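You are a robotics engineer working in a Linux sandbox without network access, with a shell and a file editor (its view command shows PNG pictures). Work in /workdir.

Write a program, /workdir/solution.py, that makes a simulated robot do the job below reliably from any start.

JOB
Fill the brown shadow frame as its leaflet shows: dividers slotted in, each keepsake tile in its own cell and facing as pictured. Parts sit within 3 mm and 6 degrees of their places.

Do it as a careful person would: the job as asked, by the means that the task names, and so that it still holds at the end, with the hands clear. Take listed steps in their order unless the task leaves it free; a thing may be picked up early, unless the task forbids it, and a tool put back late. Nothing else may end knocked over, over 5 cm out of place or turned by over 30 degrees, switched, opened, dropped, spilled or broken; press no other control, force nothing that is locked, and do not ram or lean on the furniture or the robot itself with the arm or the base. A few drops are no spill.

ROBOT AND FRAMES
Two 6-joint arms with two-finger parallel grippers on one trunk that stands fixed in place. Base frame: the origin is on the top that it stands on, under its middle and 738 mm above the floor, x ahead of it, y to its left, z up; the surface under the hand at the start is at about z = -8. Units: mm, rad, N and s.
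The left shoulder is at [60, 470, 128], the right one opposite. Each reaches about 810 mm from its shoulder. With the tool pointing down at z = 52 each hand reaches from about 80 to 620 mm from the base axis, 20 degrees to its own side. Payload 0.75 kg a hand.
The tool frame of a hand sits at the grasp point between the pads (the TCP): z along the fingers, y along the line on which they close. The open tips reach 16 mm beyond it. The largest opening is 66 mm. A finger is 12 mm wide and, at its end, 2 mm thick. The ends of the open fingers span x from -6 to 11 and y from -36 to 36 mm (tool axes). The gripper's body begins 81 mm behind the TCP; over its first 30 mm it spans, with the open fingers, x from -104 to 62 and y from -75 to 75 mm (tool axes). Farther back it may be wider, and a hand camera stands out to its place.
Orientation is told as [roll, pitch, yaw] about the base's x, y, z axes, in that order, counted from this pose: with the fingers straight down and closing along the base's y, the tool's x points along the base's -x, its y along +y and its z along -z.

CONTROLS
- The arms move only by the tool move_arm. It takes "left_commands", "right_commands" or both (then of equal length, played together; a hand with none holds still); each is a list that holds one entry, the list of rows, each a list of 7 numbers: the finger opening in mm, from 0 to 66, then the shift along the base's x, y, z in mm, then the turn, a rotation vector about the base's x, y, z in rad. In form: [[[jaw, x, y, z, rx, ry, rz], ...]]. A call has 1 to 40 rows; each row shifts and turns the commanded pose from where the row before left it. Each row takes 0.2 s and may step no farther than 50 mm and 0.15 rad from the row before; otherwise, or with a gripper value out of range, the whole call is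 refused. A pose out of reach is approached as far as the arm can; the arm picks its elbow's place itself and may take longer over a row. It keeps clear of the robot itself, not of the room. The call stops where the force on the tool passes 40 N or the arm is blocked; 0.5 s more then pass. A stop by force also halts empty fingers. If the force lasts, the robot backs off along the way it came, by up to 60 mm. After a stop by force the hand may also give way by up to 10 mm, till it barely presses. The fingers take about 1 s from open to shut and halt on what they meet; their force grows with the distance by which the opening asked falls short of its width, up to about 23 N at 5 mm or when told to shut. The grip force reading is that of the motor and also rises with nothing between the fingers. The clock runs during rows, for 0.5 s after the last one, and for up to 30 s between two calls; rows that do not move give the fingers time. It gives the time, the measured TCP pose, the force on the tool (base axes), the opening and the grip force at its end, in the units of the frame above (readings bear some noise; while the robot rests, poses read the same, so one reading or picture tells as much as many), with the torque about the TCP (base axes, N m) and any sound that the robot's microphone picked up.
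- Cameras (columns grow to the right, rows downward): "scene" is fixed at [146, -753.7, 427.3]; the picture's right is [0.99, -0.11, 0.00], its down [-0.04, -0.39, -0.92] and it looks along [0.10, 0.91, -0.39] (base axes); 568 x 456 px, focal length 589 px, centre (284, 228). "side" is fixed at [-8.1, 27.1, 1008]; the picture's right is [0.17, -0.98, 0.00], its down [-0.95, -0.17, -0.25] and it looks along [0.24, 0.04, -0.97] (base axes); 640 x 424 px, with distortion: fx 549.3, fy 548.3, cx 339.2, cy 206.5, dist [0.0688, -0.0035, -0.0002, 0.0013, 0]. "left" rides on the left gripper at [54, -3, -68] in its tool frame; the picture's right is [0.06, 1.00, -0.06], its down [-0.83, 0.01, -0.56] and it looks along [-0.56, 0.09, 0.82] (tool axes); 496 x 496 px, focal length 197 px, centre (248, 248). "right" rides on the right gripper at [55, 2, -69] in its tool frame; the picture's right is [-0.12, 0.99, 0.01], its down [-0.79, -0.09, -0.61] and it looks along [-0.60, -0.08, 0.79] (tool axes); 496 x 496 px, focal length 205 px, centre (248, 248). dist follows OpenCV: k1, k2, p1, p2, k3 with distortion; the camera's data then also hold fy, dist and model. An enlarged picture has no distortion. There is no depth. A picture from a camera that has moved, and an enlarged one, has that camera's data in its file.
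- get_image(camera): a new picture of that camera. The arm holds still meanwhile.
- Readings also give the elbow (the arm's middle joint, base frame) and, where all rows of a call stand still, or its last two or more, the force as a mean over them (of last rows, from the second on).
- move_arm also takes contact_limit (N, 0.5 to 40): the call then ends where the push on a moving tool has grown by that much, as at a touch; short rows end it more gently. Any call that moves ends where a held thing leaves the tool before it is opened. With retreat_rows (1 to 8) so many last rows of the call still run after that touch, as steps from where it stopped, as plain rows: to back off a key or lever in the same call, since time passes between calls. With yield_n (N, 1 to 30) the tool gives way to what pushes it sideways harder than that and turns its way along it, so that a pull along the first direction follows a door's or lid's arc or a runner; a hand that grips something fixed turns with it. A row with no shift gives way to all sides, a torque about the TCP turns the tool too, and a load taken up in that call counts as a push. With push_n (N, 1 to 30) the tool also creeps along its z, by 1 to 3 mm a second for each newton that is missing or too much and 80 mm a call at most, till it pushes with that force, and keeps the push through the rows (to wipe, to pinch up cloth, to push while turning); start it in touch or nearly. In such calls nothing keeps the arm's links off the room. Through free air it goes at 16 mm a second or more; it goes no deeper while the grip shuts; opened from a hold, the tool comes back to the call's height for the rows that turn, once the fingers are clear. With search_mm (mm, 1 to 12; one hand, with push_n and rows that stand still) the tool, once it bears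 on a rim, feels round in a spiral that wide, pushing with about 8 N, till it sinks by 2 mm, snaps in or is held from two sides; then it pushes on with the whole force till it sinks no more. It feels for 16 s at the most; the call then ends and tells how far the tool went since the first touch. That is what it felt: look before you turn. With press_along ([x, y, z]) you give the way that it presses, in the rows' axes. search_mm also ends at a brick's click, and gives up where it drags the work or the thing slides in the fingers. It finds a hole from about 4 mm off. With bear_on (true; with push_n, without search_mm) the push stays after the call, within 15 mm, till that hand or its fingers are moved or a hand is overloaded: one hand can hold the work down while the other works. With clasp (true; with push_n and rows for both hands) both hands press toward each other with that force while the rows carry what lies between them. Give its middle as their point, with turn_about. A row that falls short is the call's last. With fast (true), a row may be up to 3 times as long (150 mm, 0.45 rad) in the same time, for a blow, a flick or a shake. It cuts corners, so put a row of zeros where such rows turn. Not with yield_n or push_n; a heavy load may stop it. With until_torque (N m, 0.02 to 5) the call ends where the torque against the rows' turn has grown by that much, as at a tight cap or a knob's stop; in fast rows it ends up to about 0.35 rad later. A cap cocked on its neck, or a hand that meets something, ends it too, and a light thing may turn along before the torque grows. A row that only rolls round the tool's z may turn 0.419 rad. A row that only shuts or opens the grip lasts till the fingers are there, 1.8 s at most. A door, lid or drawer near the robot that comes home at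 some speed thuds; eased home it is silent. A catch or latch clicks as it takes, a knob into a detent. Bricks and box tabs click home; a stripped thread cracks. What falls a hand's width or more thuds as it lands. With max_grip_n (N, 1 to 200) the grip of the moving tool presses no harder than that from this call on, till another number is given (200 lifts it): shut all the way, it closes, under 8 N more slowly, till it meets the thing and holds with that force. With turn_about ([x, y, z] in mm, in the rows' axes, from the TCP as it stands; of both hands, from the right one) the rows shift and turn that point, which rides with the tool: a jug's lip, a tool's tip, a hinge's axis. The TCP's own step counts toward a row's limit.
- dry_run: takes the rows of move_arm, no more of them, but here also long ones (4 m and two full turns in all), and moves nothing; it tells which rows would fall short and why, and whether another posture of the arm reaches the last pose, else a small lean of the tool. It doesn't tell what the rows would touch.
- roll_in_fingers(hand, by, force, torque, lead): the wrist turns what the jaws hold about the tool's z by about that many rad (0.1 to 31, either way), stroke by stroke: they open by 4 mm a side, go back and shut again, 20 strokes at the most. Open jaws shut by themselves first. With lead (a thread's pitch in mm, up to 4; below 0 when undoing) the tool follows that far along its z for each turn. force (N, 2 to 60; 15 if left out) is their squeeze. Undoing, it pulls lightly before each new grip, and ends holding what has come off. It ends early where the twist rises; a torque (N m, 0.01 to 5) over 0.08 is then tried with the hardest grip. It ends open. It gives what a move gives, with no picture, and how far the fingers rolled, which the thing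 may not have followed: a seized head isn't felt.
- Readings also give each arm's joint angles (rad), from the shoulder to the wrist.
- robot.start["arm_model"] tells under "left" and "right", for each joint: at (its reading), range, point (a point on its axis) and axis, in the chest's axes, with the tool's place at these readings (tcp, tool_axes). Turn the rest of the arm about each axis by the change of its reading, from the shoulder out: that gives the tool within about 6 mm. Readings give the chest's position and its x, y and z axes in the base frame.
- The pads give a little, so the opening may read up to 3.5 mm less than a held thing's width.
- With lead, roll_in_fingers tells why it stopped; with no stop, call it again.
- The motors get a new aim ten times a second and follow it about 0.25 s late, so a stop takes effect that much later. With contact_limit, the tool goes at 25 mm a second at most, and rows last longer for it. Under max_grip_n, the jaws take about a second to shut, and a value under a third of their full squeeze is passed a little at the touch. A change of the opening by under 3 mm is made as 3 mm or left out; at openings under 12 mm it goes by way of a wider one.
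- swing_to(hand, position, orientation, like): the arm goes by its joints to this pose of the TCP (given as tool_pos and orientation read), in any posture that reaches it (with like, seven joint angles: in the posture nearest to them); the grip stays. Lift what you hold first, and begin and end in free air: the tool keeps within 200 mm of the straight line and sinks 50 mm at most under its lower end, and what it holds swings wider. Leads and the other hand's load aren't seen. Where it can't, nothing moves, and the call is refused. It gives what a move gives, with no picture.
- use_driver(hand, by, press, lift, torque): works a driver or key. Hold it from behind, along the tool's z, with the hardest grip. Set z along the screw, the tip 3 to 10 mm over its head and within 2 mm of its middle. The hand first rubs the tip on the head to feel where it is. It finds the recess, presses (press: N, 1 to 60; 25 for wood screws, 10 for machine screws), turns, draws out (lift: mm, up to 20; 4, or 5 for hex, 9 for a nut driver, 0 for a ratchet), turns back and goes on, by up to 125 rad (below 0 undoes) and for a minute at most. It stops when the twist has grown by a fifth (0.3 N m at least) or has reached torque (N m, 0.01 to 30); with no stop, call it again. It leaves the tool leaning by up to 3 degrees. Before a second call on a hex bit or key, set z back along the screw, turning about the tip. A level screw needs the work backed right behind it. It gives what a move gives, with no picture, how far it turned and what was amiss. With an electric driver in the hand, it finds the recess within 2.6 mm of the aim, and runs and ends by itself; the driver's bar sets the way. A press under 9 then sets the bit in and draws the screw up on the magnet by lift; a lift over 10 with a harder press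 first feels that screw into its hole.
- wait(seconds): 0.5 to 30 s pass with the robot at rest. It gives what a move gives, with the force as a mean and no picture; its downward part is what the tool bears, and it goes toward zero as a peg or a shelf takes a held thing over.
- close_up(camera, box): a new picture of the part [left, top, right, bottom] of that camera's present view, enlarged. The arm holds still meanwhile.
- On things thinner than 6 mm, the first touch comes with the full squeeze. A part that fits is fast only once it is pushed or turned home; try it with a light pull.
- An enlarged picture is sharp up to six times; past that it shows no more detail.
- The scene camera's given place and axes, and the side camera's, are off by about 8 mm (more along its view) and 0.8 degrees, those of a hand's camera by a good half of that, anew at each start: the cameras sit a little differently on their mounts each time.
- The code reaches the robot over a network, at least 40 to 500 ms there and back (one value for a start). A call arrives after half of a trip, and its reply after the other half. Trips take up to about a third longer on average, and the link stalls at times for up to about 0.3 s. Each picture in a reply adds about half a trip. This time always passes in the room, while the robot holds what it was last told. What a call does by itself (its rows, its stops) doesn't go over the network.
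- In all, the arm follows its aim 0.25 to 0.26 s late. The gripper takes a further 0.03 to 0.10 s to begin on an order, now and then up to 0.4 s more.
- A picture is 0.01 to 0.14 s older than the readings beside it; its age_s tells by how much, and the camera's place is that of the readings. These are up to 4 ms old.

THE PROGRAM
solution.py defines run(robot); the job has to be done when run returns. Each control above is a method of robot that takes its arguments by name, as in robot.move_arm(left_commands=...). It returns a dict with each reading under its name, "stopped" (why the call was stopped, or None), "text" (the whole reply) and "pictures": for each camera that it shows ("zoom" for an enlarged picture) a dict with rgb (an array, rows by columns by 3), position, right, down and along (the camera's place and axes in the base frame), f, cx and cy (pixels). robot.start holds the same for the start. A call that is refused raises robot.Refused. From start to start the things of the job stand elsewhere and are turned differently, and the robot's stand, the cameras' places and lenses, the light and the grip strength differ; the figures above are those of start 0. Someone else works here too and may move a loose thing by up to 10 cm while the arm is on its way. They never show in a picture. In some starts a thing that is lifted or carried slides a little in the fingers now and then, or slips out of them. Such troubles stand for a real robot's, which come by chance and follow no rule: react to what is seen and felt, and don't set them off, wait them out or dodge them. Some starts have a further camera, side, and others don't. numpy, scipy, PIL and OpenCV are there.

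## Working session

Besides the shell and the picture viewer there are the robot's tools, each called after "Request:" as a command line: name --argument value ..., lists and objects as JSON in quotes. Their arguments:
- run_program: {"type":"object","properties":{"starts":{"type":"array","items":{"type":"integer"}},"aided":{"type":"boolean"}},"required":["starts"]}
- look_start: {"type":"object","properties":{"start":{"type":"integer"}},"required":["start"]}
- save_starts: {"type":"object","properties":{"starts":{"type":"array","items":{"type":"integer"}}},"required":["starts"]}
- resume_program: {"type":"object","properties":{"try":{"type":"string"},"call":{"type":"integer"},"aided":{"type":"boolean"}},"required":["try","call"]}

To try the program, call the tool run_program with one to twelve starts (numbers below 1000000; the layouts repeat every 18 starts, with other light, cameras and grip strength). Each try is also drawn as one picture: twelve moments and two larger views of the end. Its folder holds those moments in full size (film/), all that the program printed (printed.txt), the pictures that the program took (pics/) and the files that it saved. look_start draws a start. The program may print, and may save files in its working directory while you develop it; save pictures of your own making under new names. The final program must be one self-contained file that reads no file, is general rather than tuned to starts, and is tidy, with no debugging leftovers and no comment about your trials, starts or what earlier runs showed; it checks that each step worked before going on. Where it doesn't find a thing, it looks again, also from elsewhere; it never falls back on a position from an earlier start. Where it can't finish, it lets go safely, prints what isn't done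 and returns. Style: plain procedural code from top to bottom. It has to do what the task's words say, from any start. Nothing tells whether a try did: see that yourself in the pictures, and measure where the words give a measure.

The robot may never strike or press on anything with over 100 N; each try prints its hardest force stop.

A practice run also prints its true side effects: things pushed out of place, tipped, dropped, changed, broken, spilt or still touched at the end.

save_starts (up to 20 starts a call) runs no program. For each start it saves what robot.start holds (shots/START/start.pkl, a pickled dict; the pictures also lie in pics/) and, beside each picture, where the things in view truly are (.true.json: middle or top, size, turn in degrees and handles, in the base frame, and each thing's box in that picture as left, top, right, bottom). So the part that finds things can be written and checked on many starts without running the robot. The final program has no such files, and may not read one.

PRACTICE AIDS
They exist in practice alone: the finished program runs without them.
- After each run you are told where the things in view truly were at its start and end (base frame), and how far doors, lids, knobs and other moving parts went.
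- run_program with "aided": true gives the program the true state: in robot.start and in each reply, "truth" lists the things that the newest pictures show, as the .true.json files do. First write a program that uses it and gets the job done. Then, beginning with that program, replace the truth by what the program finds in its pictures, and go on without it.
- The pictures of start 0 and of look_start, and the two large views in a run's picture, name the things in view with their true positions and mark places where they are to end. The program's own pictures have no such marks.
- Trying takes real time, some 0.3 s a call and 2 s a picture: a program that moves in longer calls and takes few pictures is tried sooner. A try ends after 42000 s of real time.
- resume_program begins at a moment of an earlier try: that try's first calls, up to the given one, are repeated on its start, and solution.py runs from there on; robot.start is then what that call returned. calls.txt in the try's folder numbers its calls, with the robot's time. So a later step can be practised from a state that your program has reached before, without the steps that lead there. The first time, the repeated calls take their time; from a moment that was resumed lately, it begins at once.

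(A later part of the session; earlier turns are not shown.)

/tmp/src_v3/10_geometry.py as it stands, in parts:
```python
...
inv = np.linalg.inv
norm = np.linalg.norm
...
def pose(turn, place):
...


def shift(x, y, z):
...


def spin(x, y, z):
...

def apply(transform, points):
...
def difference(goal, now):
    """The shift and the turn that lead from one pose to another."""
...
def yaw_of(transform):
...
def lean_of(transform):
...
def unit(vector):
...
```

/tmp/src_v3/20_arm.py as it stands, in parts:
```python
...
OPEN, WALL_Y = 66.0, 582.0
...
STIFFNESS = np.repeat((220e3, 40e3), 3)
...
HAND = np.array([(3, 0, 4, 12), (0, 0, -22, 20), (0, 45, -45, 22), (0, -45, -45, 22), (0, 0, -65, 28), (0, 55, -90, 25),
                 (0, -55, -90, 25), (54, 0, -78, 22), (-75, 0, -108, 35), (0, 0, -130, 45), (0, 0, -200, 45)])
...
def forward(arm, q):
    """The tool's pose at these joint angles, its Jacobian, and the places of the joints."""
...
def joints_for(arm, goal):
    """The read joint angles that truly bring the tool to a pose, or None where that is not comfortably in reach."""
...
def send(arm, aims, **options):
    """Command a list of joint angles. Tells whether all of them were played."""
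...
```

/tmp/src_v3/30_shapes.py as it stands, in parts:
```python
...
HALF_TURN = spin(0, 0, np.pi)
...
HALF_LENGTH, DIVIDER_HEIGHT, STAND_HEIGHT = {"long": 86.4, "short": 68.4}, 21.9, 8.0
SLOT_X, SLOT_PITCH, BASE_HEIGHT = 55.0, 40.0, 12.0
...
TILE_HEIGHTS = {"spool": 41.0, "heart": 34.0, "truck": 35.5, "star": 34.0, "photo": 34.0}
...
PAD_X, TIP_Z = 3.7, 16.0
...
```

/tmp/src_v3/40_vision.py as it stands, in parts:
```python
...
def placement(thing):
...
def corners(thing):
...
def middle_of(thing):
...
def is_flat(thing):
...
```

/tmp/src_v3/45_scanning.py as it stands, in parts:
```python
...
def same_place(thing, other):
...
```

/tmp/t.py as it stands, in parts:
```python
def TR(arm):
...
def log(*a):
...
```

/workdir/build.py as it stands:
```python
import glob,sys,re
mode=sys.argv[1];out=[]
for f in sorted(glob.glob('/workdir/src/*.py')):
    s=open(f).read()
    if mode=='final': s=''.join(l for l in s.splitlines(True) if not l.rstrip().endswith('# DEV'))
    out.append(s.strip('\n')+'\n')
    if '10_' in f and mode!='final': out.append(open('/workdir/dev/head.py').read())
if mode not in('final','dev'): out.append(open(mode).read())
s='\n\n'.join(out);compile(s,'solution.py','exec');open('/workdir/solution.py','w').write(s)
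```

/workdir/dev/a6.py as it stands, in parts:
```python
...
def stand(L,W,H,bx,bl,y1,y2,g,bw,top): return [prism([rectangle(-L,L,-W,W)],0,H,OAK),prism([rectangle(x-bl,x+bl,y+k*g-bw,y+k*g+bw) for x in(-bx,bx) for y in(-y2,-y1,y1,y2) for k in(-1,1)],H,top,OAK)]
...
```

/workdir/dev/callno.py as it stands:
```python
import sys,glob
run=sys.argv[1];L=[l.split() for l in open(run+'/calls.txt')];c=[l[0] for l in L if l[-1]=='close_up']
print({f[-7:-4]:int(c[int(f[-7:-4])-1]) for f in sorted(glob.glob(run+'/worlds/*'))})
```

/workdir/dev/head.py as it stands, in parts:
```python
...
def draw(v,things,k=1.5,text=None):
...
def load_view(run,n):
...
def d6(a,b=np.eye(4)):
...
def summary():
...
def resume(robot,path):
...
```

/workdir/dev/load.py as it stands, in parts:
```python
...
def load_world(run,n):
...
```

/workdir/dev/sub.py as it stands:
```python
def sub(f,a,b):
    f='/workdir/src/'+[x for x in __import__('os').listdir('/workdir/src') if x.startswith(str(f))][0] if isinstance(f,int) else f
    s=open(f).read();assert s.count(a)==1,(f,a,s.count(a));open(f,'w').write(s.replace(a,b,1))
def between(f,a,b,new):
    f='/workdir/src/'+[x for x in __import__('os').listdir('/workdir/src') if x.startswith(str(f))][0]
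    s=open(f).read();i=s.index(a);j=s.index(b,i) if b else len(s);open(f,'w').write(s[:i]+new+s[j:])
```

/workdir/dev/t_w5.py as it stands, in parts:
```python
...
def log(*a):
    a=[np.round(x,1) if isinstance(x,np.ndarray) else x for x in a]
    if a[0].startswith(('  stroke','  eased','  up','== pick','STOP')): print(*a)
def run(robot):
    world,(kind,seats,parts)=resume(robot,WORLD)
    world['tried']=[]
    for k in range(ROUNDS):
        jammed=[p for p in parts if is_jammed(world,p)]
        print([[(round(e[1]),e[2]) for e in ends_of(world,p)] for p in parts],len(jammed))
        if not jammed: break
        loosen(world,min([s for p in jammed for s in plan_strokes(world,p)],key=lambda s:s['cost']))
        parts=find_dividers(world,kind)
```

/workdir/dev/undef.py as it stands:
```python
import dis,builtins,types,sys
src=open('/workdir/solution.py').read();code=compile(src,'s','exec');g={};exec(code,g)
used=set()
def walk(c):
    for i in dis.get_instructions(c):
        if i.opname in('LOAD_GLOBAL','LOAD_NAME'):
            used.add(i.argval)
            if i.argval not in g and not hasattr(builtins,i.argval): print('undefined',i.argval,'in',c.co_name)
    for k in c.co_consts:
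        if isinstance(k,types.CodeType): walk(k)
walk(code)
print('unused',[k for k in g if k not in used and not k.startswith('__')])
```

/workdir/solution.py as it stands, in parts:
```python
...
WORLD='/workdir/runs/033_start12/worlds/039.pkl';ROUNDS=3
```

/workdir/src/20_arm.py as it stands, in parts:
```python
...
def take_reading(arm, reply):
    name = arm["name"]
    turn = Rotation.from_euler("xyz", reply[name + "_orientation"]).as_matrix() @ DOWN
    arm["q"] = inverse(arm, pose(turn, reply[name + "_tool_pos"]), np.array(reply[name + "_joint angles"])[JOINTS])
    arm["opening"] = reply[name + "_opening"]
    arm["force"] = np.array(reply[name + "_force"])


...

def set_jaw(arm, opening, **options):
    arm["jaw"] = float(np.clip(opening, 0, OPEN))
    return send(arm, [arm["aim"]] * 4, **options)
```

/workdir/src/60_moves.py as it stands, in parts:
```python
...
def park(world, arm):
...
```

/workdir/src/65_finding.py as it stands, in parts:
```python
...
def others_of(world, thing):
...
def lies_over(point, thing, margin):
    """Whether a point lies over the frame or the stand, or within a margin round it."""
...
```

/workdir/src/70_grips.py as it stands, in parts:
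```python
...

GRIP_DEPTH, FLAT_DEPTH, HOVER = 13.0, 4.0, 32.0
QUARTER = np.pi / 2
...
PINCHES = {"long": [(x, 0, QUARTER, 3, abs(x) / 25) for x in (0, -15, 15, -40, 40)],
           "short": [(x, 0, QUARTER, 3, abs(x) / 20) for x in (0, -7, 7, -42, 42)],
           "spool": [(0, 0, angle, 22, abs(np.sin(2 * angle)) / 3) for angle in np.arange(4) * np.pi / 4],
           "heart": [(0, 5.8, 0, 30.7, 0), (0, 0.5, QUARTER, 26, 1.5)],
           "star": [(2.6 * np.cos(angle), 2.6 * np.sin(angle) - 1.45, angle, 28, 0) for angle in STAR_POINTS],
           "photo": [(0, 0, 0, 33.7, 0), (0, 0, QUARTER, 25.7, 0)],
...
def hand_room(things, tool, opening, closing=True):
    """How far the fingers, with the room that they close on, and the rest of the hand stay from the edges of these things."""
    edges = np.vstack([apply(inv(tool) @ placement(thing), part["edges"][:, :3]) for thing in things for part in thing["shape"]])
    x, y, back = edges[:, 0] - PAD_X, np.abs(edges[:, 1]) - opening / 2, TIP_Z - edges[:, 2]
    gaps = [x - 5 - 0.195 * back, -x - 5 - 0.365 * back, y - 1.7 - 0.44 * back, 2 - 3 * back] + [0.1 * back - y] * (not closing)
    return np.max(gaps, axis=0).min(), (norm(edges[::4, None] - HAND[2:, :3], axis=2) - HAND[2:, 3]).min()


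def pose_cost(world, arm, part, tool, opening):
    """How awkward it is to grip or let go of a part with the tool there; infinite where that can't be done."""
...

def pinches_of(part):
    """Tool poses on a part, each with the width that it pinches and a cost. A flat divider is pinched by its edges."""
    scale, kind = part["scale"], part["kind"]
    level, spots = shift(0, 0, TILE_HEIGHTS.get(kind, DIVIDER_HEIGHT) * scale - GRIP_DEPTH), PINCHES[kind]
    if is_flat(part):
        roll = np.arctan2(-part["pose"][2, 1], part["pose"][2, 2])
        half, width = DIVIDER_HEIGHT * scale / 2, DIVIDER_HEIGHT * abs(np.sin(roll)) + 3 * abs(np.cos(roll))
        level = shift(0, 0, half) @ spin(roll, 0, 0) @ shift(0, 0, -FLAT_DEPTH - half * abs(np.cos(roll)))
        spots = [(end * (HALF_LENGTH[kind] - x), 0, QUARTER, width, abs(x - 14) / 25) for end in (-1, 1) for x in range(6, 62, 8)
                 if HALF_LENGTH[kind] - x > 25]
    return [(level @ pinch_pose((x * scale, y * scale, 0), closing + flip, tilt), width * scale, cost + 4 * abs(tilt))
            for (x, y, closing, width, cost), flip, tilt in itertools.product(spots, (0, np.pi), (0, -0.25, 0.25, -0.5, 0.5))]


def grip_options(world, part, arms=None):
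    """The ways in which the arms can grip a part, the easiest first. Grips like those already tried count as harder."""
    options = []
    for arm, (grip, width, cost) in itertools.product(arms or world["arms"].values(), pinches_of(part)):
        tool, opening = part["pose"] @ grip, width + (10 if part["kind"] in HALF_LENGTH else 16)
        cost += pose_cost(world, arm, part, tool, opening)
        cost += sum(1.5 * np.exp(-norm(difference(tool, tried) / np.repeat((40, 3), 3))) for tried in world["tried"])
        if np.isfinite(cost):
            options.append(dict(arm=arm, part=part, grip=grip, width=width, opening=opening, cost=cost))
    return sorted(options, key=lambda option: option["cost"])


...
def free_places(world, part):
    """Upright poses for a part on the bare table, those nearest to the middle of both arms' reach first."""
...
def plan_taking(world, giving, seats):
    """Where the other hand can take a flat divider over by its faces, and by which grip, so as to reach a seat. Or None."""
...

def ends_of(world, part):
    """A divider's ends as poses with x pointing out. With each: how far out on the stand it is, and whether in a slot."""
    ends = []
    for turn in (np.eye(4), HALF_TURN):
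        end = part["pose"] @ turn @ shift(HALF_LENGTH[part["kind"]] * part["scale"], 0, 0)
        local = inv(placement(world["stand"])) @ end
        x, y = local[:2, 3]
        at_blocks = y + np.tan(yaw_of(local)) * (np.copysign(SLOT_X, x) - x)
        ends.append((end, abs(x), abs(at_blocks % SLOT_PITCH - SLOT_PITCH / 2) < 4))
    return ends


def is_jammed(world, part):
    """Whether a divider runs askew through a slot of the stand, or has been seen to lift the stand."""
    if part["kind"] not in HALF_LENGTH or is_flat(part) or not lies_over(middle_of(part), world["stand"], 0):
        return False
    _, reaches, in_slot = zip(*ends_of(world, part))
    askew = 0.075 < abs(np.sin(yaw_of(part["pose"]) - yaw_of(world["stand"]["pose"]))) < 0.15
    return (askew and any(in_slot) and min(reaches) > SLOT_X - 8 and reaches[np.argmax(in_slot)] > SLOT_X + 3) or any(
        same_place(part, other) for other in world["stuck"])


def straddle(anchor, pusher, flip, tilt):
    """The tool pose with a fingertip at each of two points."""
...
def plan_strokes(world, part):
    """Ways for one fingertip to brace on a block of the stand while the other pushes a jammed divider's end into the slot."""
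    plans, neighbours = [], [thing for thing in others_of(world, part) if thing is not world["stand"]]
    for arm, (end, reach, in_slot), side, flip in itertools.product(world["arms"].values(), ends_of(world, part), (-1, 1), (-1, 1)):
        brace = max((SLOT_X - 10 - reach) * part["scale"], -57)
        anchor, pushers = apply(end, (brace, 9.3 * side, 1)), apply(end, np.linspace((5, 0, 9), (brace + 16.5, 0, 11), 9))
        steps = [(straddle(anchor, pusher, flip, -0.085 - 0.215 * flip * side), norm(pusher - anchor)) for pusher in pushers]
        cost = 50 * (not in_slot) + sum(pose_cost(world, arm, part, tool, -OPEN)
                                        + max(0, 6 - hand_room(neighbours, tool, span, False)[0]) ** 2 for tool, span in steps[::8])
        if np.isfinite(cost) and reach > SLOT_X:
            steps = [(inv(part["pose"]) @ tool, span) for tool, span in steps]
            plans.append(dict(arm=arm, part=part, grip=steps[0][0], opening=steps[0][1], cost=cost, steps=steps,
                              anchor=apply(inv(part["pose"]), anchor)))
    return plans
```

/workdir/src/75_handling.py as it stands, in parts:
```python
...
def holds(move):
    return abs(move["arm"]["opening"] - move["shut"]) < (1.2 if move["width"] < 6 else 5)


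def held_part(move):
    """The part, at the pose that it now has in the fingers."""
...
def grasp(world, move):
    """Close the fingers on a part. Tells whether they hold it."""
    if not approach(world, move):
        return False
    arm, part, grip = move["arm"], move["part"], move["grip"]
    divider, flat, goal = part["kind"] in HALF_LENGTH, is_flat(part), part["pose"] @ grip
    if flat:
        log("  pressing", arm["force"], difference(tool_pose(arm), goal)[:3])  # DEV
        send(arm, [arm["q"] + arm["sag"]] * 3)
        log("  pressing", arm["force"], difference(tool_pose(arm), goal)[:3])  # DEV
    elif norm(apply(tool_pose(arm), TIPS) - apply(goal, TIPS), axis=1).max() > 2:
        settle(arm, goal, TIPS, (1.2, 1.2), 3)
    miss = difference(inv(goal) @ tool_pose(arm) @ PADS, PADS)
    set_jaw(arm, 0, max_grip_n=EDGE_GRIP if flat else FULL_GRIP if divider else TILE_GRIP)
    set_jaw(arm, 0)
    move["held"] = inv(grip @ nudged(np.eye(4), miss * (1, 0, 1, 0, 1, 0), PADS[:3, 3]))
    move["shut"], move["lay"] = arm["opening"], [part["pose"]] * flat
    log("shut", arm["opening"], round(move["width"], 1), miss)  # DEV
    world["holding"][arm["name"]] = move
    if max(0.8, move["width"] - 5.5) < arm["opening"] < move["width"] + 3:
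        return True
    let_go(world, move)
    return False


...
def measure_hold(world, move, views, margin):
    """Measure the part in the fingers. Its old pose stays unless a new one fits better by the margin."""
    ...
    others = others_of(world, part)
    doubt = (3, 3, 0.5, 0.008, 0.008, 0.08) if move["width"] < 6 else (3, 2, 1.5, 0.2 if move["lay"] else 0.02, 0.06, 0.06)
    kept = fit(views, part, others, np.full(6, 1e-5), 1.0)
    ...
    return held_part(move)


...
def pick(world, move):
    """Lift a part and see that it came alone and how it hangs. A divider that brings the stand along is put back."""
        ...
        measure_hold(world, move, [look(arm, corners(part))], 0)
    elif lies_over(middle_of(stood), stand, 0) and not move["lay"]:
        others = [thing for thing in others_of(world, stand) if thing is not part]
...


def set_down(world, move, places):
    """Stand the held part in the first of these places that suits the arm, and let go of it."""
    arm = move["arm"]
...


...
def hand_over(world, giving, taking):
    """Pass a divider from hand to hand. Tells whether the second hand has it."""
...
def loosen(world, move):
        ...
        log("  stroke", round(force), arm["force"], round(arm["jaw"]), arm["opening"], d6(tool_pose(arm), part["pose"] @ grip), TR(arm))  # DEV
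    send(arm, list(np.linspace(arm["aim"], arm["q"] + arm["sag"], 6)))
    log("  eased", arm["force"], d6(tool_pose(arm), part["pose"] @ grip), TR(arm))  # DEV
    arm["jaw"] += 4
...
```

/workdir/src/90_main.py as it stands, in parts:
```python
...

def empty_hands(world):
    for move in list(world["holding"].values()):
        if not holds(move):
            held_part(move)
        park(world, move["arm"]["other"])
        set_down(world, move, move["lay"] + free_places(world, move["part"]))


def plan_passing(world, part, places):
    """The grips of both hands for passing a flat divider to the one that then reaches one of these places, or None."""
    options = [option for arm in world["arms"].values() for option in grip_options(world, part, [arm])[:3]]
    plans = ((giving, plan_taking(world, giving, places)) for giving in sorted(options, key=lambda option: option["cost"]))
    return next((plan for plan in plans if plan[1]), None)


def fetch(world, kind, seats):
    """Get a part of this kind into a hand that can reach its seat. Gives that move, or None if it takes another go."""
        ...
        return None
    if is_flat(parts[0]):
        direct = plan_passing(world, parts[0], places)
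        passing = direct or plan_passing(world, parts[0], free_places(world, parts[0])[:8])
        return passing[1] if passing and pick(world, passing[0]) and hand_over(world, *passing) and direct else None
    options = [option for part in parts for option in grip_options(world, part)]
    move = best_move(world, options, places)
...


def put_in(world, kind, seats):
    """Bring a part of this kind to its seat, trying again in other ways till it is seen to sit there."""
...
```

```bash
cd /workdir && cat > /tmp/e.py <<'E'
exec(open('/workdir/dev/sub.py').read())
between(70,"        brace = max(","        if np.isfinite(cost) and reach",'''        brace = max((SLOT_X - 10 - reach) * part["scale"], -55)
        anchor = apply(end, (brace, 9.3 * side, 1))
        pushers = apply(end, np.linspace((8, 0, 9), (brace + 16.5, 0, 11), max(2, int(-brace / 5))))
        steps = [(straddle(anchor, pusher, flip, -0.085 - 0.215 * flip * side), norm(pusher - anchor)) for pusher in pushers]
        cost = 50 * (not in_slot)
        for tool, span in (steps[0], steps[-1]):
            cost += pose_cost(world, arm, part, tool, -OPEN) + max(0, 6 - hand_room(neighbours, tool, span, False)[0]) ** 2
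''')
sub(20,'''    arm["force"] = np.array(reply[name + "_force"])''','''    arm["force"], arm["torque"] = np.array(reply[name + "_force"]), 1000 * np.array(reply[name + "_torque"])''')
sub(20,'''def set_jaw(''','''def relax(arm):
    """Take the lead out of each joint till the hand bears on nothing, so that it doesn't spring aside when it comes free."""
    lead = -np.r_[arm["force"], arm["torque"]] @ forward(arm, arm["q"])[1] / STIFFNESS
    return send(arm, list(np.linspace(arm["aim"], arm["aim"] - lead, 5)))


def set_jaw(''')
sub(75,'''    send(arm, list(np.linspace(arm["aim"], arm["q"] + arm["sag"], 6)))
''','''    else:
        if arm["opening"] > arm["jaw"] + 0.5:
            set_jaw(arm, arm["jaw"] - 3)
    log("  stroke end", arm["force"], arm["opening"], TR(arm))  # DEV
    relax(arm)
''')
sub(75,'''        send(arm, [arm["q"] + arm["sag"]] * 3)
''','''        relax(arm)
''')
E
python3 /tmp/e.py
(cat dev/t_w5.py; echo "WORLD='/workdir/runs/033_start12/worlds/039.pkl';ROUNDS=3") > /tmp/t.py; python3 build.py /tmp/t.py; python3 dev/undef.py
```

```text
unused ['STAT', 'load_view', 'save', 'run']
```

Request:
resume_program --try "033_start12" --call 150 --aided true

```text
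start 12: the program ran to its end; ended at 387 s after 87 calls; force stops 0; side effects: none; picture: runs/038_start12/film.png
truly, at the start (base frame, mm): shadow frame middle [334.0, 45.0, 6.0], turned -80.0 degrees; long divider middle [111.0, 236.0, 11.0], turned -86.0 degrees; short divider middle [183.0, 237.0, 11.0], turned -94.0 degrees; long divider middle [144.0, 237.0, 11.0], turned -80.0 degrees; short divider middle [221.0, 243.0, 11.0], turned 100.0 degrees; toy truck tile middle [408.0, -264.0, 10.0], turned 118.0 degrees; thread spool tile middle [171.0, -303.0, 13.0], turned 135.0 degrees; heart tile middle [309.0, -116.0, 9.0], turned 53.0 degrees; star tile middle [317.0, -333.0, 9.0], turned 106.0 degrees; photo block tile middle [107.0, 57.0, 9.0], turned -82.0 degrees; frame leaflet middle [535.0, 55.0, 118.0], turned -78.0 degrees; divider stand middle [164.0, 233.0, 0.0], turned -80.0 degrees; pink album page middle [352.0, -524.0, 12.0], turned -115.0 degrees
truly, at the end (base frame, mm): shadow frame middle [334.0, 44.0, 6.0], turned -80.0 degrees; long divider middle [100.0, 264.0, 11.0], turned -87.0 degrees; short divider middle [174.0, 241.0, 11.0], turned -94.0 degrees; long divider middle [356.0, 48.0, 8.0], turned -80.0 degrees; short divider middle [211.0, 248.0, 11.0], turned 99.0 degrees; toy truck tile middle [408.0, -264.0, 10.0], turned 118.0 degrees; thread spool tile middle [171.0, -303.0, 13.0], turned 135.0 degrees; heart tile middle [309.0, -116.0, 9.0], turned 53.0 degrees; star tile middle [317.0, -333.0, 9.0], turned 106.0 degrees; photo block tile middle [107.0, 57.0, 9.0], turned -82.0 degrees; divider stand middle [154.0, 239.0, 0.0], turned -81.0 degrees; pink album page middle [352.0, -524.0, 12.0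], turned -115.0 degrees; title cover middle [431.0, -562.0, 11.0], turned -115.0 degrees; back cover middle [292.0, -649.0, 28.0], turned -115.0 degrees; page rest middle [402.0, -625.0, 1.0], turned -115.0 degrees; yellow album page middle [511.0, -600.0, 12.0], turned -115.0 degrees
[[(97, np.False_), (75, np.True_)]] 1
== pick stroke left 1.1 [-55.2   9.3   1. ] 5
  stroke 7 [ 1.4 -1.1  4. ] 39 38.4 [-1.3 -1.7 -0.9  0.1 -0.2  0.3] [163.0, 233.0] -80.0 l-12 s-0 l216 s0
  stroke 13 [ 0.8 -0.9  6. ] 39 38.2 [-1.6 -1.9 -0.7  0.1 -0.2  0.3] [163.0, 233.0] -80.0 l-12 s-0 l216 s0
  stroke 19 [ 0.8 -2.5 14.9] 39 37.8 [-1.6 -2.3 -0.5  0.3 -0.3 -0. ] [163.0, 234.0] -80.0 l-11 s1 l217 s1
  stroke 21 [-0.3 -1.2 15.3] 39 38.2 [-1.6 -2.3 -0.5  0.3 -0.3 -0.1] [163.0, 234.0] -80.0 l-11 s1 l217 s1
  stroke 23 [ 1.7 -3.4 17.5] 34 34.6 [-1.3 -1.3 -0.7  0.5 -0.6  0.3] [164.0, 233.0] -80.0 l-12 s0 l216 s0
  stroke 24 [ 0.9 -4.3 19.4] 30 31.5 [-1.5 -0.2 -0.7  0.5 -1.   0.1] [161.0, 237.0] -79.0 l-12 s-0 l223 s0
  stroke 24 [ 3.8 -4.8 18.3] 25 27.5 [-1.8 -0.3 -1.   1.1 -1.5 -0.3] [159.0, 239.0] -78.0 l-17 s0 l228 s-0
  stroke 25 [ 3.4 -1.1 23. ] 21 23.7 [-1.9 -0.2 -1.4  1.3 -2.4 -0.7] [159.0, 239.0] -78.0 l-22 s0 l228 s-0
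  stroke end [ 1.3 -0.3 23. ] 20.8 [158.0, 240.0] -78.0 l-25 s1 l229 s1
  eased [0.5 0.1 2.2] [-4.7 -3.5 -3.1  1.2 -2.5  0.1] [157.0, 238.0] -79.0 l-26 s1 l224 s1
  up [156.0, 237.0] -80.0 l-27 s-0 l221 s0
[[(113, np.False_), (59, np.True_)]] 1
== pick stroke left 1.2 [-70.3   9.3   1. ] 2
  stroke 8 [-0.8 -1.1  0.4] 25 24.6 [-1.4 -2.7 -1.   0.5 -0.6  0.3] [156.0, 237.0] -80.0 l-27 s-0 l221 s-0
  stroke 16 [-1.1 -2.4  7.7] 25 24.1 [-0.9 -3.5 -0.5  0.7 -0.4  0.3] [156.0, 238.0] -80.0 l-27 s1 l222 s0
  stroke 20 [-0.4 -2.7 12.6] 25 23.7 [-0.9 -3.8 -0.4  0.8 -0.3  0.2] [156.0, 238.0] -80.0 l-27 s1 l222 s0
  stroke 23 [ 0.1 -2.2 15.2] 25 23.5 [-0.8 -4.  -0.2  0.8 -0.3  0.1] [156.0, 238.0] -80.0 l-27 s1 l222 s0
  stroke 25 [ 1.6 -1.  21. ] 21 19.1 [-0.1 -3.6 -0.7  1.3 -1.2 -0.6] [156.0, 238.0] -80.0 l-34 s1 l222 s0
  stroke end [ 1.6 -1.  21. ] 19.1 [156.0, 238.0] -80.0 l-34 s1 l222 s0
  eased [0.5 0.7 4.6] [-0.6 -2.9 -1.3  1.1 -1.3  0.1] [156.0, 238.0] -80.0 l-34 s1 l222 s-0
  up [154.0, 239.0] -81.0 l-33 s1 l220 s0
[[(120, np.False_), (51, np.True_)]] 0
```

```bash
cd /workdir && cat > /tmp/e.py <<'E'
exec(open('/workdir/dev/sub.py').read())
sub(70,"(brace + 16.5, 0, 11)","(brace + 15, 0, 10.5)")
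sub(70,"> SLOT_X + 3) or","> SLOT_X + 4.5) or")
E
python3 /tmp/e.py
sed -i "s/if a\[0\].startswith(('  stroke',/if a[0].startswith(('  stroke end',/" dev/t_w5.py
cat > /tmp/t.py <<'E'
S=open('/workdir/dev/t_w5.py').read();exec(S)
run0=run
def run(robot):
    global WORLD,ROUNDS
    import os;s=os.getcwd().split('start')[-1]
    import glob;WORLD=sorted(glob.glob(f'/workdir/runs/033_start{s}/worlds/*'))[{'2':1,'8':0,'5':1,'14':1}[s]];ROUNDS=4
    run0(robot)
E
python3 build.py /tmp/t.py; python3 dev/callno.py runs/033_start14; grep -n "== pick" runs/033_start14/log.txt | head -4 | cut -c1-50
```

```text
{'031': 103, '046': 174, '050': 213, '061': 267, '070': 319, '080': 375, '083': 399, '093': 444, '103': 495, '106': 512, '116': 560, '126': 606}
28:== pick long left 1.7 [-19.89   0.    26.64   0
63:== pick stroke left 20.0 [-38.27 -14.    -0.  ]
83:== pick long left 1.1 [ -7.54   0.    25.23 -22
107:== pick short left 0.1 [ -3.7    0.    26.64  
```

Request:
resume_program --try "033_start8" --call 103 --aided true

```text
start 8: the program ran to its end; ended at 399 s after 197 calls; force stops 0; side effects: none; picture: runs/039_start8/film.png
truly, at the start (base frame, mm): shadow frame middle [191.0, -27.0, 8.0], turned 173.0 degrees; long divider middle [274.0, 214.0, 13.0], turned -79.0 degrees; short divider middle [334.0, 229.0, 13.0], turned 109.0 degrees; long divider middle [314.0, 220.0, 13.0], turned -79.0 degrees; short divider middle [396.0, 243.0, 13.0], turned 107.0 degrees; toy truck tile middle [350.0, -161.0, 12.0], turned 120.0 degrees; thread spool tile middle [384.0, -390.0, 15.0], turned -48.0 degrees; heart tile middle [57.0, -152.0, 11.0], turned 45.0 degrees; star tile middle [174.0, -291.0, 11.0], turned -94.0 degrees; photo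 block tile middle [304.0, -255.0, 11.0], turned 109.0 degrees; divider stand middle [338.0, 226.0, 2.0], turned -73.0 degrees; frame leaflet middle [570.0, 74.0, 116.0], turned -82.0 degrees; pink album page middle [316.0, -533.0, 14.0], turned -124.0 degrees
truly, at the end (base frame, mm): shadow frame middle [191.0, -27.0, 8.0], turned 173.0 degrees; long divider middle [248.0, 283.0, 2.0], turned -96.0 degrees; short divider middle [334.0, 333.0, 5.0], turned 92.0 degrees; long divider middle [307.0, 308.0, 14.0], turned -94.0 degrees; short divider middle [395.0, 323.0, 13.0], turned 92.0 degrees; toy truck tile middle [350.0, -161.0, 12.0], turned 120.0 degrees; thread spool tile middle [384.0, -390.0, 15.0], turned -48.0 degrees; heart tile middle [57.0, -152.0, 11.0], turned 45.0 degrees; star tile middle [174.0, -291.0, 11.0], turned -94.0 degrees; photo block tile middle [304.0, -255.0, 11.0], turned 109.0 degrees; divider stand middle [334.0, 328.0, 2.0], turned -88.0 degrees; frame leaflet middle [570.0, 74.0, 116.0], turned -82.0 degrees; pink album page middle [316.0, -533.0, 14.0], turned -124.0 degrees; title cover middle [387.0, -581.0, 12.0], turned -124.0 degrees; page rest middle [346.0, -641.0, 2.0], turned -124.0 degrees; back cover middle [234.0, -653.0, 30.0], turned -124.0 degrees
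[[(87, np.True_), (84, np.False_)], [(93, np.True_), (79, np.False_)]] 2
== pick stroke left 0.3 [38.5  9.3  1. ] 9
  stroke end [-1.2  3.9 19.6] 19.3 [338.0, 224.0] -75.0 l29 s-4 l-2 s-0
  eased [-0.5  0.7 -0.6] [ 2.8  6.1  0.9 -0.6  0.7 -0.2] [338.0, 228.0] -75.0 l30 s-4 l-2 s-0
  up [338.0, 228.0] -75.0 l30 s-4 l-2 s0
[[(56, np.True_), (116, np.False_)], [(88, np.True_), (84, np.False_)]] 1
== pick stroke left 234.1 [43.3 -9.3  1. ] 8
  stroke end [-3.   2.4 21.9] 23.4 [343.0, 224.0] -72.0 l30 s-4F l24 s-0
  eased [ 0.1  0.  -0.1] [-0.2 -5.9 -3.1  0.5 -0.9 -0. ] [337.0, 228.0] -72.0 l30 s-4F l25 s1
  up [335.0, 228.0] -72.0 l30 s-4F l25 s-0
[[(60, np.True_), (111, np.False_)], [(56, np.True_), (116, np.False_)]] 1
== pick stroke left 97.4 [-31.   -9.3   1. ] 11
  stroke end [-1.8 -0.4 21. ] 17.4 [333.0, 278.0] -76.0 l34 s-5F l22 s3
  eased [-0.5  0.7 -0.9] [ 6.4  4.5  5.7 -0.3  1.4 -0.1] [332.0, 278.0] -76.0 l34 s-5F l22 s3
  up [330.0, 279.0] -77.0 l34 s-4F l22 s3
[[(51, np.True_), (121, np.False_)], [(64, np.True_), (108, np.False_)]] 1
== pick stroke left 79.4 [-31.   -9.3   1. ] 11
  stroke end [-4.3  1.  22.8] 17.8 [338.0, 329.0] -86.0 l43F s-4F l20 s7
  eased [-0.7 -0.6 -0.8] [10.1  2.2  6.3  0.1  2.7  0. ] [336.0, 328.0] -87.0 l42F s-5F l20 s6
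  up [334.0, 328.0] -88.0 l42F s-5F l19 s7
```

```bash
cd /workdir && cat > /tmp/a.py <<'E'
exec(open('/workdir/dev/load.py').read())
w,(kind,seats,parts)=load_world('runs/033_start8',31)
w['tried']=[]
for p in parts:
    print('part',middle_of(p))
    nb=[t for t in others_of(w,p) if t is not w['stand']]
    for s in plan_strokes(w,p):
        print(s['arm']['name'],round(s['cost'],1),s['anchor'],[(round(pose_cost(w,s['arm'],p,p['pose']@g,-OPEN),1),[round(hand_room([t],p['pose']@g,sp,False)[0]) for t in nb if t['kind'] in HALF_LENGTH]) for g,sp in (s['steps'][0],s['steps'][-1])])
print([(t['kind'],apply(inv(w['stand']['pose']),middle_of(t))) for t in w['loose']])
E
python3 /tmp/a.py; cat runs/039_start8/log.txt
```

```text
part [310.3  215.76  14.72]
left 236.1 [43.77 -9.3   1.  ] [(np.float64(0.7), [35, -5, 39]), (np.float64(0.4), [29, -5, 16])]
left 246.2 [43.77 -9.3   1.  ] [(np.float64(0.1), [33, -5, 42]), (np.float64(1.0), [26, -6, 19])]
left 255.4 [-46.7  -9.3   1. ] [(np.float64(0.1), [34, -2, 41]), (np.float64(0.9), [26, -6, 21])]
part [271.2  209.96  15.35]
left 0.7 [38.49  9.3   1.  ] [(np.float64(0.3), [34, 48, 114]), (np.float64(0.4), [26, 37, 100])]
left 0.3 [38.49  9.3   1.  ] [(np.float64(0.1), [36, 50, 120]), (np.float64(0.1), [30, 48, 129])]
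left 53.1 [-51.99   9.3    1.  ] [(np.float64(0.3), [35, 74, 137]), (np.float64(2.8), [30, 65, 134])]
left 52.3 [-51.99   9.3    1.  ] [(np.float64(0.3), [34, 70, 131]), (np.float64(2.0), [26, 58, 112])]
[('spool', array([-598.65,  134.53,   10.84])), ('heart', array([-278.58,  377.38,   10.92])), ('truck', array([-375.52,  100.75,   10.78])), ('star', array([-446.97,  307.73,   10.91])), ('photo', array([-447.17,  170.14,   10.83])), ('long', array([ 1.51, 25.06, 18.1 ])), ('long', array([ 6.78, 64.24, 18.75])), ('short', array([ 4.66,  3.  , 17.87])), ('short', array([  0.31, -60.5 ,  17.39]))]cat: runs/039_start8/log.txt: No such file or directory
```

```bash
cd /workdir && cat > /tmp/e.py <<'E'
exec(open('/workdir/dev/sub.py').read())
sub(70,"HAND[2:, :3], axis=2) - HAND[2:, 3]).min()","HAND[4:, :3], axis=2) - HAND[4:, 3]).min()")
between(70,"def ends_of",None,'''def slotted_ends(world, part):
    """Those ends of an upright divider that run through a slot of the stand: a pose with x pointing out, and how far out."""
    ends = []
    for turn in (np.eye(4), HALF_TURN):
        end = part["pose"] @ turn @ shift(HALF_LENGTH[part["kind"]] * part["scale"], 0, 0)
        local = inv(placement(world["stand"])) @ end
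        x, y = local[:2, 3]
        at_blocks = y + np.tan(yaw_of(local)) * (np.copysign(SLOT_X, x) - x)
        if abs(at_blocks % SLOT_PITCH - SLOT_PITCH / 2) < 4.5 and abs(x) > SLOT_X:
            ends.append((end, abs(x)))
    return ends


def is_jammed(world, part):
    """Whether a divider runs askew through a slot of the stand, or has been seen to lift the stand."""
    if part["kind"] not in HALF_LENGTH or is_flat(part) or not lies_over(middle_of(part), world["stand"], 0):
        return False
    askew = 0.075 < abs(np.sin(yaw_of(part["pose"]) - yaw_of(world["stand"]["pose"]))) < 0.15
    return (askew and any(reach > SLOT_X + 5 for _, reach in slotted_ends(world, part))) or any(
        same_place(part, other) for other in world["stuck"])


def straddle(anchor, pusher, flip, tilt):
    """The tool pose with a fingertip at each of two points."""
    y = flip * unit(pusher - anchor)
    x = unit(np.cross(y, (0, 0, -1)))
    return pose(np.c_[x, y, np.cross(x, y)], (anchor + pusher) / 2) @ spin(0, tilt, 0) @ shift(-PAD_X, 0, -TIP_Z)


def plan_strokes(world, part):
    """Ways for one fingertip to brace on a block of the stand while the other pushes a jammed divider's end into the slot."""
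    plans, neighbours = [], [thing for thing in others_of(world, part) if thing is not world["stand"]]
    for arm, (end, reach), side, flip in itertools.product(world["arms"].values(), slotted_ends(world, part), (-1, 1), (-1, 1)):
        brace = max((SLOT_X - 10 - reach) * part["scale"], -55)
        anchor = apply(end, (brace, 9.3 * side, 1))
        pushers = apply(end, np.linspace((8, 0, 9), (brace + 15, 0, 10.5), max(2, int(-brace / 5))))
        steps = [(straddle(anchor, pusher, flip, -0.085 - 0.215 * flip * side), norm(pusher - anchor)) for pusher in pushers]
        cost = sum(pose_cost(world, arm, part, tool, -OPEN) + max(0, 6 - hand_room(neighbours, tool, span, False)[0]) ** 2
                   for tool, span in (steps[0], steps[-1])) + staleness(world, steps[0][0])
        if np.isfinite(cost):
            steps = [(inv(part["pose"]) @ tool, span) for tool, span in steps]
            plans.append(dict(arm=arm, part=part, grip=steps[0][0], opening=steps[0][1], cost=cost, steps=steps,
                              anchor=apply(inv(part["pose"]), anchor)))
    return plans
''')
sub(70,'''        cost += pose_cost(world, arm, part, tool, opening)
        cost += sum(1.5 * np.exp(-norm(difference(tool, tried) / np.repeat((40, 3), 3))) for tried in world["tried"])
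''','''        cost += pose_cost(world, arm, part, tool, opening) + staleness(world, tool)
''')
sub(70,''' Grips like those already tried count as harder."""''','"""')
sub(70,'''def pinches_of''','''def staleness(world, tool):
    """A cost for tool poses like those that have been tried in vain for this step."""
    return sum(1.5 * np.exp(-norm(difference(tool, tried) / np.repeat((40, 3), 3))) for tried in world["tried"])


def pinches_of''')
E
python3 /tmp/e.py; sed -i 's/(round(e\[1\]),e\[2\]) for e in ends_of/round(e[1],1) for e in slotted_ends/' dev/t_w5.py; python3 /tmp/a.py | cut -c1-30;  python3 build.py /tmp/t.py
```

```text
part [310.3  215.76  14.72]
left 235.9 [43.77 -9.3   1.  ]
left 245.3 [43.77 -9.3   1.  ]
left 77.0 [43.77  9.3   1.  ] 
left 86.5 [43.77  9.3   1.  ] 
part [271.2  209.96  15.35]
left 73.1 [38.49 -9.3   1.  ] 
left 59.2 [38.49 -9.3   1.  ] 
left 0.7 [38.49  9.3   1.  ] [
left 0.3 [38.49  9.3   1.  ] [
[('spool', array([-598.65,  13
```

Request:
resume_program --try "033_start8" --call 103 --aided true

```text
start 8: the program ran to its end; ended at 289 s after 94 calls; force stops 0; side effects: none; picture: runs/040_start8/film.png
truly, at the start (base frame, mm): shadow frame middle [191.0, -27.0, 8.0], turned 173.0 degrees; long divider middle [274.0, 214.0, 13.0], turned -79.0 degrees; short divider middle [334.0, 229.0, 13.0], turned 109.0 degrees; long divider middle [314.0, 220.0, 13.0], turned -79.0 degrees; short divider middle [396.0, 243.0, 13.0], turned 107.0 degrees; toy truck tile middle [350.0, -161.0, 12.0], turned 120.0 degrees; thread spool tile middle [384.0, -390.0, 15.0], turned -48.0 degrees; heart tile middle [57.0, -152.0, 11.0], turned 45.0 degrees; star tile middle [174.0, -291.0, 11.0], turned -94.0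 degrees; photo block tile middle [304.0, -255.0, 11.0], turned 109.0 degrees; divider stand middle [338.0, 226.0, 2.0], turned -73.0 degrees; frame leaflet middle [570.0, 74.0, 116.0], turned -82.0 degrees; pink album page middle [316.0, -533.0, 14.0], turned -124.0 degrees
truly, at the end (base frame, mm): shadow frame middle [191.0, -27.0, 8.0], turned 173.0 degrees; long divider middle [271.0, 182.0, 13.0], turned -86.0 degrees; short divider middle [333.0, 229.0, 5.0], turned 101.0 degrees; long divider middle [311.0, 191.0, 13.0], turned -85.0 degrees; short divider middle [394.0, 237.0, 13.0], turned 101.0 degrees; toy truck tile middle [350.0, -161.0, 12.0], turned 120.0 degrees; thread spool tile middle [384.0, -390.0, 15.0], turned -48.0 degrees; heart tile middle [57.0, -152.0, 11.0], turned 45.0 degrees; star tile middle [174.0, -291.0, 11.0], turned -94.0 degrees; photo block tile middle [304.0, -255.0, 11.0], turned 109.0 degrees; divider stand middle [334.0, 225.0, 2.0], turned -79.0 degrees; frame leaflet middle [570.0, 74.0, 116.0], turned -82.0 degrees; pink album page middle [316.0, -533.0, 14.0], turned -124.0 degrees; title cover middle [387.0, -581.0, 12.0], turned -124.0 degrees; page rest middle [346.0, -641.0, 2.0], turned -124.0 degrees; back cover middle [234.0, -653.0, 30.0], turned -124.0 degrees
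[[np.float64(87.4)], [np.float64(92.7)]] 2
== pick stroke left 0.3 [38.5  9.3  1. ] 9
  stroke end [-1.3  3.9 20.2] 18.2 [338.0, 221.0] -75.0 l28 s-5 l-2 s1
  eased [ 0.1  0.7 -0.3] [ 3.5  5.8 -0.2 -0.6  0.7 -0.1] [339.0, 225.0] -77.0 l30 s-4F l-2 s-0
  up [339.0, 225.0] -77.0 l30 s-4F l-2 s-0
[[np.float64(87.9)], [np.float64(56.2)]] 1
== pick stroke left 82.8 [43.3  9.3  1. ] 8
  stroke end [ 0.6  3.3 23.9] 19.7 [336.0, 222.0] -79.0 l29 s-4F l29 s1
  eased [ 0.3  1.1 -0.9] [-2.6 -3.5 -2.  -0.3 -0.6 -0.2] [335.0, 225.0] -79.0 l29 s-5F l30 s-0
  up [334.0, 225.0] -79.0 l30 s-4F l29 s-0
[[np.float64(55.9)], [np.float64(56.1)]] 0
```

```bash
cd /workdir && cat > /tmp/e.py <<'E'
exec(open('/workdir/dev/sub.py').read())
sub(20,'arm["aim"] - lead, 5)','arm["aim"] - lead, 20)')
E
python3 /tmp/e.py; cat > dev/t_go.py <<'E'
def run(robot):
    world,(kind,seats,parts)=resume(robot,WORLD)
    world['tried']=[]
    for p in parts: p['sure']=False
    print(put_in(world,kind,seats));summary()
E
cat > dev/go.sh <<'E'
(cat /workdir/dev/t_go.py; echo "WORLD='/workdir/runs/$1/worlds/$2.pkl'") > /tmp/t2.py; python3 /workdir/build.py /tmp/t2.py
E
sh dev/go.sh 033_start2 073
```

```text
(no output)
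```

Request:
resume_program --try "033_start2" --call 385

```text
start 2: the program ran to its end; ended at 840 s after 33 calls; force stops 0; side effects: none; picture: runs/041_start2/film.png
truly, at the start (base frame, mm): shadow frame middle [329.0, 18.0, 7.0], turned -87.0 degrees; long divider middle [143.0, 287.0, 13.0], turned -85.0 degrees; short divider middle [238.0, 283.0, 13.0], turned 115.0 degrees; long divider middle [203.0, 270.0, 13.0], turned -89.0 degrees; short divider middle [278.0, 288.0, 13.0], turned 97.0 degrees; toy truck tile middle [160.0, 17.0, 12.0], turned -121.0 degrees; thread spool tile middle [221.0, -190.0, 15.0], turned 18.0 degrees; heart tile middle [470.0, -302.0, 11.0], turned 97.0 degrees; star tile middle [359.0, -381.0, 11.0], turned 41.0 degrees; photo block tile middle [434.0, -169.0, 11.0], turned -161.0 degrees; frame leaflet middle [554.0, 118.0, 123.0], turned -76.0 degrees; divider stand middle [218.0, 281.0, 2.0], turned -83.0 degrees; pink album page middle [287.0, -511.0, 14.0], turned -104.0 degrees; title cover middle [375.0, -534.0, 13.0], turned -104.0 degrees
truly, at the end (base frame, mm): shadow frame middle [328.0, 19.0, 7.0], turned -87.0 degrees; long divider middle [350.0, 20.0, 10.0], turned -87.0 degrees; short divider middle [226.0, 304.0, 9.0], turned 116.0 degrees; long divider middle [305.0, 17.0, 10.0], turned -87.0 degrees; short divider middle [329.0, -10.0, 10.0], turned -177.0 degrees; toy truck tile middle [160.0, 17.0, 12.0], turned -121.0 degrees; thread spool tile middle [221.0, -190.0, 15.0], turned 18.0 degrees; heart tile middle [470.0, -302.0, 11.0], turned 97.0 degrees; star tile middle [359.0, -381.0, 11.0], turned 41.0 degrees; photo block tile middle [434.0, -169.0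, 11.0], turned -161.0 degrees; divider stand middle [202.0, 304.0, 2.0], turned -84.0 degrees; pink album page middle [287.0, -511.0, 14.0], turned -104.0 degrees; title cover middle [375.0, -534.0, 13.0], turned -104.0 degrees; frame leaflet middle [554.0, 118.0, 123.0], turned -76.0 degrees; yellow album page middle [463.0, -556.0, 14.0], turned -104.0 degrees; page rest middle [356.0, -607.0, 2.0], turned -104.0 degrees
False
r shLr pics 7 cpu 178
```

```bash
cd /workdir && cat runs/041_start2/log.txt | cut -c1-200; ls runs/041_start2/worlds
```

```text
relocate stand 1 0.6402570605278015 0.9312638580931264 [ 0.75  3.16 -0.85 -0.03 -0.01 -0.31]
  divider short True 38 0.75 443 [232.7  307.66   6.75]
== pick short left 1.0 [ 27.2    7.55  13.98  -0.   102.34 148.07]
hover 4 0.82 271 [-1.06 -1.66 -0.88 -1.03  0.03 -0.9 ]
  pressing [-4.2  4.7 22.7] [-0.9  -0.93  5.19]
  pressing [ 1.  -1.   4.1] [-1.83 -0.64  5.21]
shut 2.2 21.9 [ 0.2  -1.9  -5.25  0.01  0.    0.  ]
relocate stand 5 0.6481634974479675 0.9222689075630253 [-0.76  8.85  0.09 -0.05  0.04 -0.1 ]
  divider short True 36 0.78 587 [224.34 305.67   5.83]
003.pkl
007.pkl
```

```bash
cd /workdir && cat > /tmp/a.py <<'E'
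exec(open('/workdir/dev/load.py').read())
for n in (3,7):
  w,(kind,seats,parts)=load_world('runs/041_start2',n)
  p=parts[0];print(d6(p['pose'],w['stand']['pose']),np.degrees(lean_of(p['pose'])),corners(p)[:,2].min()-w['table'])
  places=[w['frame']['pose']@s for s in seats]
  for o in grip_options(w,p)[:8]:
    t=p['pose']@o['grip'];t0=time.time();k=plan_taking(w,o,places)
    print(o['arm']['name'],round(o['cost'],1),d6(o['grip'])[:3],np.degrees(joints_for(o['arm'],t)).round(),k and (round(k['cost'],1),k['grip'][:3,3]),round(time.time()-t0,1))
ims=[draw(load_view('runs/041_start2',n),[p],1.3) for n in (6,7)]
cv2.imwrite('v/m.png',np.hstack(ims)[:,:,::-1])
E
python3 /tmp/a.py
```

```text
[ -5.82 -14.08  10.87  68.59  11.95  17.91] 69.30212902944935 8.131521500045586
left 1.0 [27.2   7.55 13.98] [ 41. -10. 147.   0.  42. -23.] (np.float64(7.1), array([-53.61,   0.  ,  21.53])) 0.6
left 2.0 [23.36  6.22 13.48] [ 45.  -0. 138.  -5.  55. -15.] None 1.8
left 3.0 [19.98  4.05 12.66] [ 48.  10. 129.  -7.  68. -11.] None 2.0
left 3.1 [34.6   7.55 13.98] [ 40. -12. 148.   0.  42. 156.] (np.float64(6.6), array([-50.24,   0.  ,  23.85])) 0.7
left 3.4 [28.12  4.05 12.66] [ 48.   9. 131.  -7.  67. -11.] None 2.0
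left 3.5 [-30.53   7.94  14.13] [ 42.  -8. 146.  11.  28. -31.] None 1.9
left 3.6 [31.49  6.22 13.48] [ 45.  -2. 139.  -5.  55. -15.] None 1.9
left 4.6 [30.53  7.94 14.13] [ 45.  -2. 139.  -5.  55. 165.] None 1.8
[ -6.   -14.49   9.61  67.3   11.72  17.81] 67.9698542584465 7.185587775645695
left 2.3 [27.2   7.25 14.07] [ 43. -11. 148.   1.  42. -21.] None 1.7
left 3.2 [23.36  5.94 13.54] [ 47.  -1. 139.  -4.  55. -14.] None 1.8
left 4.1 [19.98  3.79 12.67] [ 50.  10. 130.  -7.  67. -10.] None 1.9
left 4.1 [28.12  3.79 12.67] [ 49.   8. 132.  -7.  67. -10.] None 1.9
left 4.3 [-30.53   7.64  14.22] [ 44.  -8. 147.  11.  27. -29.] None 2.0
left 4.3 [34.6   7.25 14.07] [ 42. -12. 150.   1.  41. 158.] (np.float64(6.6), array([-50.24,   0.  ,  23.85])) 0.6
left 5.0 [31.49  5.94 13.54] [ 46.  -2. 140.  -5.  54. -14.] None 1.9
left 5.2 [-23.36   5.94  13.54] [ 43.  -9. 149.  11.  26. 150.] None 2.0
```

View /workdir/v/m.png

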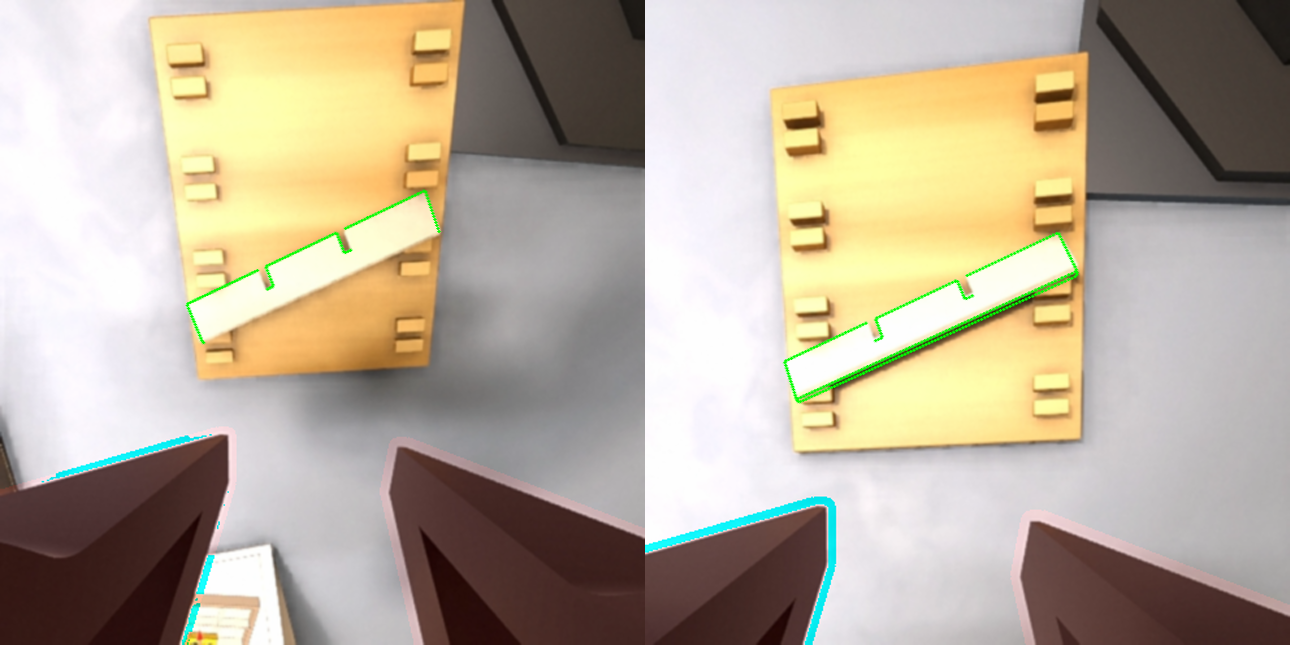

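```bash
cd /workdir && cat > /tmp/e.py <<'E'
exec(open('/workdir/dev/sub.py').read())
between(70,"def pinches_of","    return [(level @",'''def underside(part):
    """The plane that a flat or leaning divider rests on, as a pose in its own frame."""
    roll, half = np.arctan2(-part["pose"][2, 1], part["pose"][2, 2]), DIVIDER_HEIGHT * part["scale"] / 2
    return shift(0, 0, half) @ spin(roll, 0, 0) @ shift(0, 0, -half * abs(np.cos(roll)) - 1.5)


def pinches_of(part):
    """Tool poses on a part, each with the width that it pinches and a cost. A flat divider is pinched by its edges."""
    scale, kind = part["scale"], part["kind"]
    level, spots = shift(0, 0, TILE_HEIGHTS.get(kind, DIVIDER_HEIGHT) * scale - GRIP_DEPTH), PINCHES[kind]
    if is_flat(part):
        level, width = underside(part) @ shift(0, 0, -2), np.abs(part["pose"][2, 1:3]) @ (DIVIDER_HEIGHT, 3)
        spots = [(end * x, 0, QUARTER, width, abs(HALF_LENGTH[kind] - 14 - x) / 25)
                 for end in (-1, 1) for x in np.arange(HALF_LENGTH[kind] - 6, 20, -8)]
''')
sub(70,"GRIP_DEPTH, FLAT_DEPTH, HOVER = 13.0, 4.0, 32.0","GRIP_DEPTH, HOVER = 13.0, 32.0")
sub(75,'''(1.2 if move["width"] < 6 else 5)
''','''(1.2 if move["shut"] < 6 else 5)


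def has_snapped(move):
    """Whether a divider that was pinched by its edges has turned upright between the pads."""
    return move["edgewise"] and 0.8 < move["arm"]["opening"] < 4.5
''')
sub(75,'''    move["shut"], move["lay"] = arm["opening"], [part["pose"]] * flat
''','''    move.update(shut=max(arm["opening"], move["width"] - 5.5), edgewise=flat, posture=inv(underside(part)) if flat else np.eye(4))
''')
sub(75,'''< move["width"] + 3:
        return True''','''< move["width"] + 3 or has_snapped(move):
        return True''')
sub(75,'0.2 if move["lay"] else','0.2 if move["edgewise"] else')
sub(75,'and not move["lay"]:','and not move["edgewise"]:')
sub(75,'"""Stand the held part in','"""Put the held part in')
between(90,"def empty_hands","def plan_passing",'''def empty_hands(world):
    """Put what the hands still hold on the bare table. A divider that may be upside down is leant over, to lie flat."""
    for move in list(world["holding"].values()):
        if has_snapped(move):
            move.update(shut=move["arm"]["opening"], posture=spin(0.5 * (move["posture"][2, 2] < 0.1), 0, 0) @ move["posture"])
        if not holds(move):
            held_part(move)
        park(world, move["arm"]["other"])
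        set_down(world, move, [place @ move["posture"] for place in free_places(world, move["part"])])


''')
between(90,"    if is_flat(parts[0]):","    options = [option for part in parts",'''    if is_flat(parts[0]):
        return stand_up(world, parts[0], places)
''')
sub(90,"def fetch(",'''def stand_up(world, part, places):
    """Pass a flat divider to the other hand; one that is hemmed in or leans is only lifted. Gives a move to its seat, or None."""
    level = abs(part["pose"][2, 2]) < 0.15
    direct = level and plan_passing(world, part, places)
    passing = level and (direct or plan_passing(world, part, free_places(world, part)[:8]))
    if passing:
        return passing[1] if pick(world, passing[0]) and hand_over(world, *passing) and direct else None
    part["sure"] = False
    for option in grip_options(world, part)[:1]:
        pick(world, option)
    return None


def fetch(''')
E
python3 /tmp/e.py; sh dev/go.sh 033_start2 073; python3 dev/undef.py
```

```text
unused ['STAT', 'load_view', 'save', 'truth', 'run']
```

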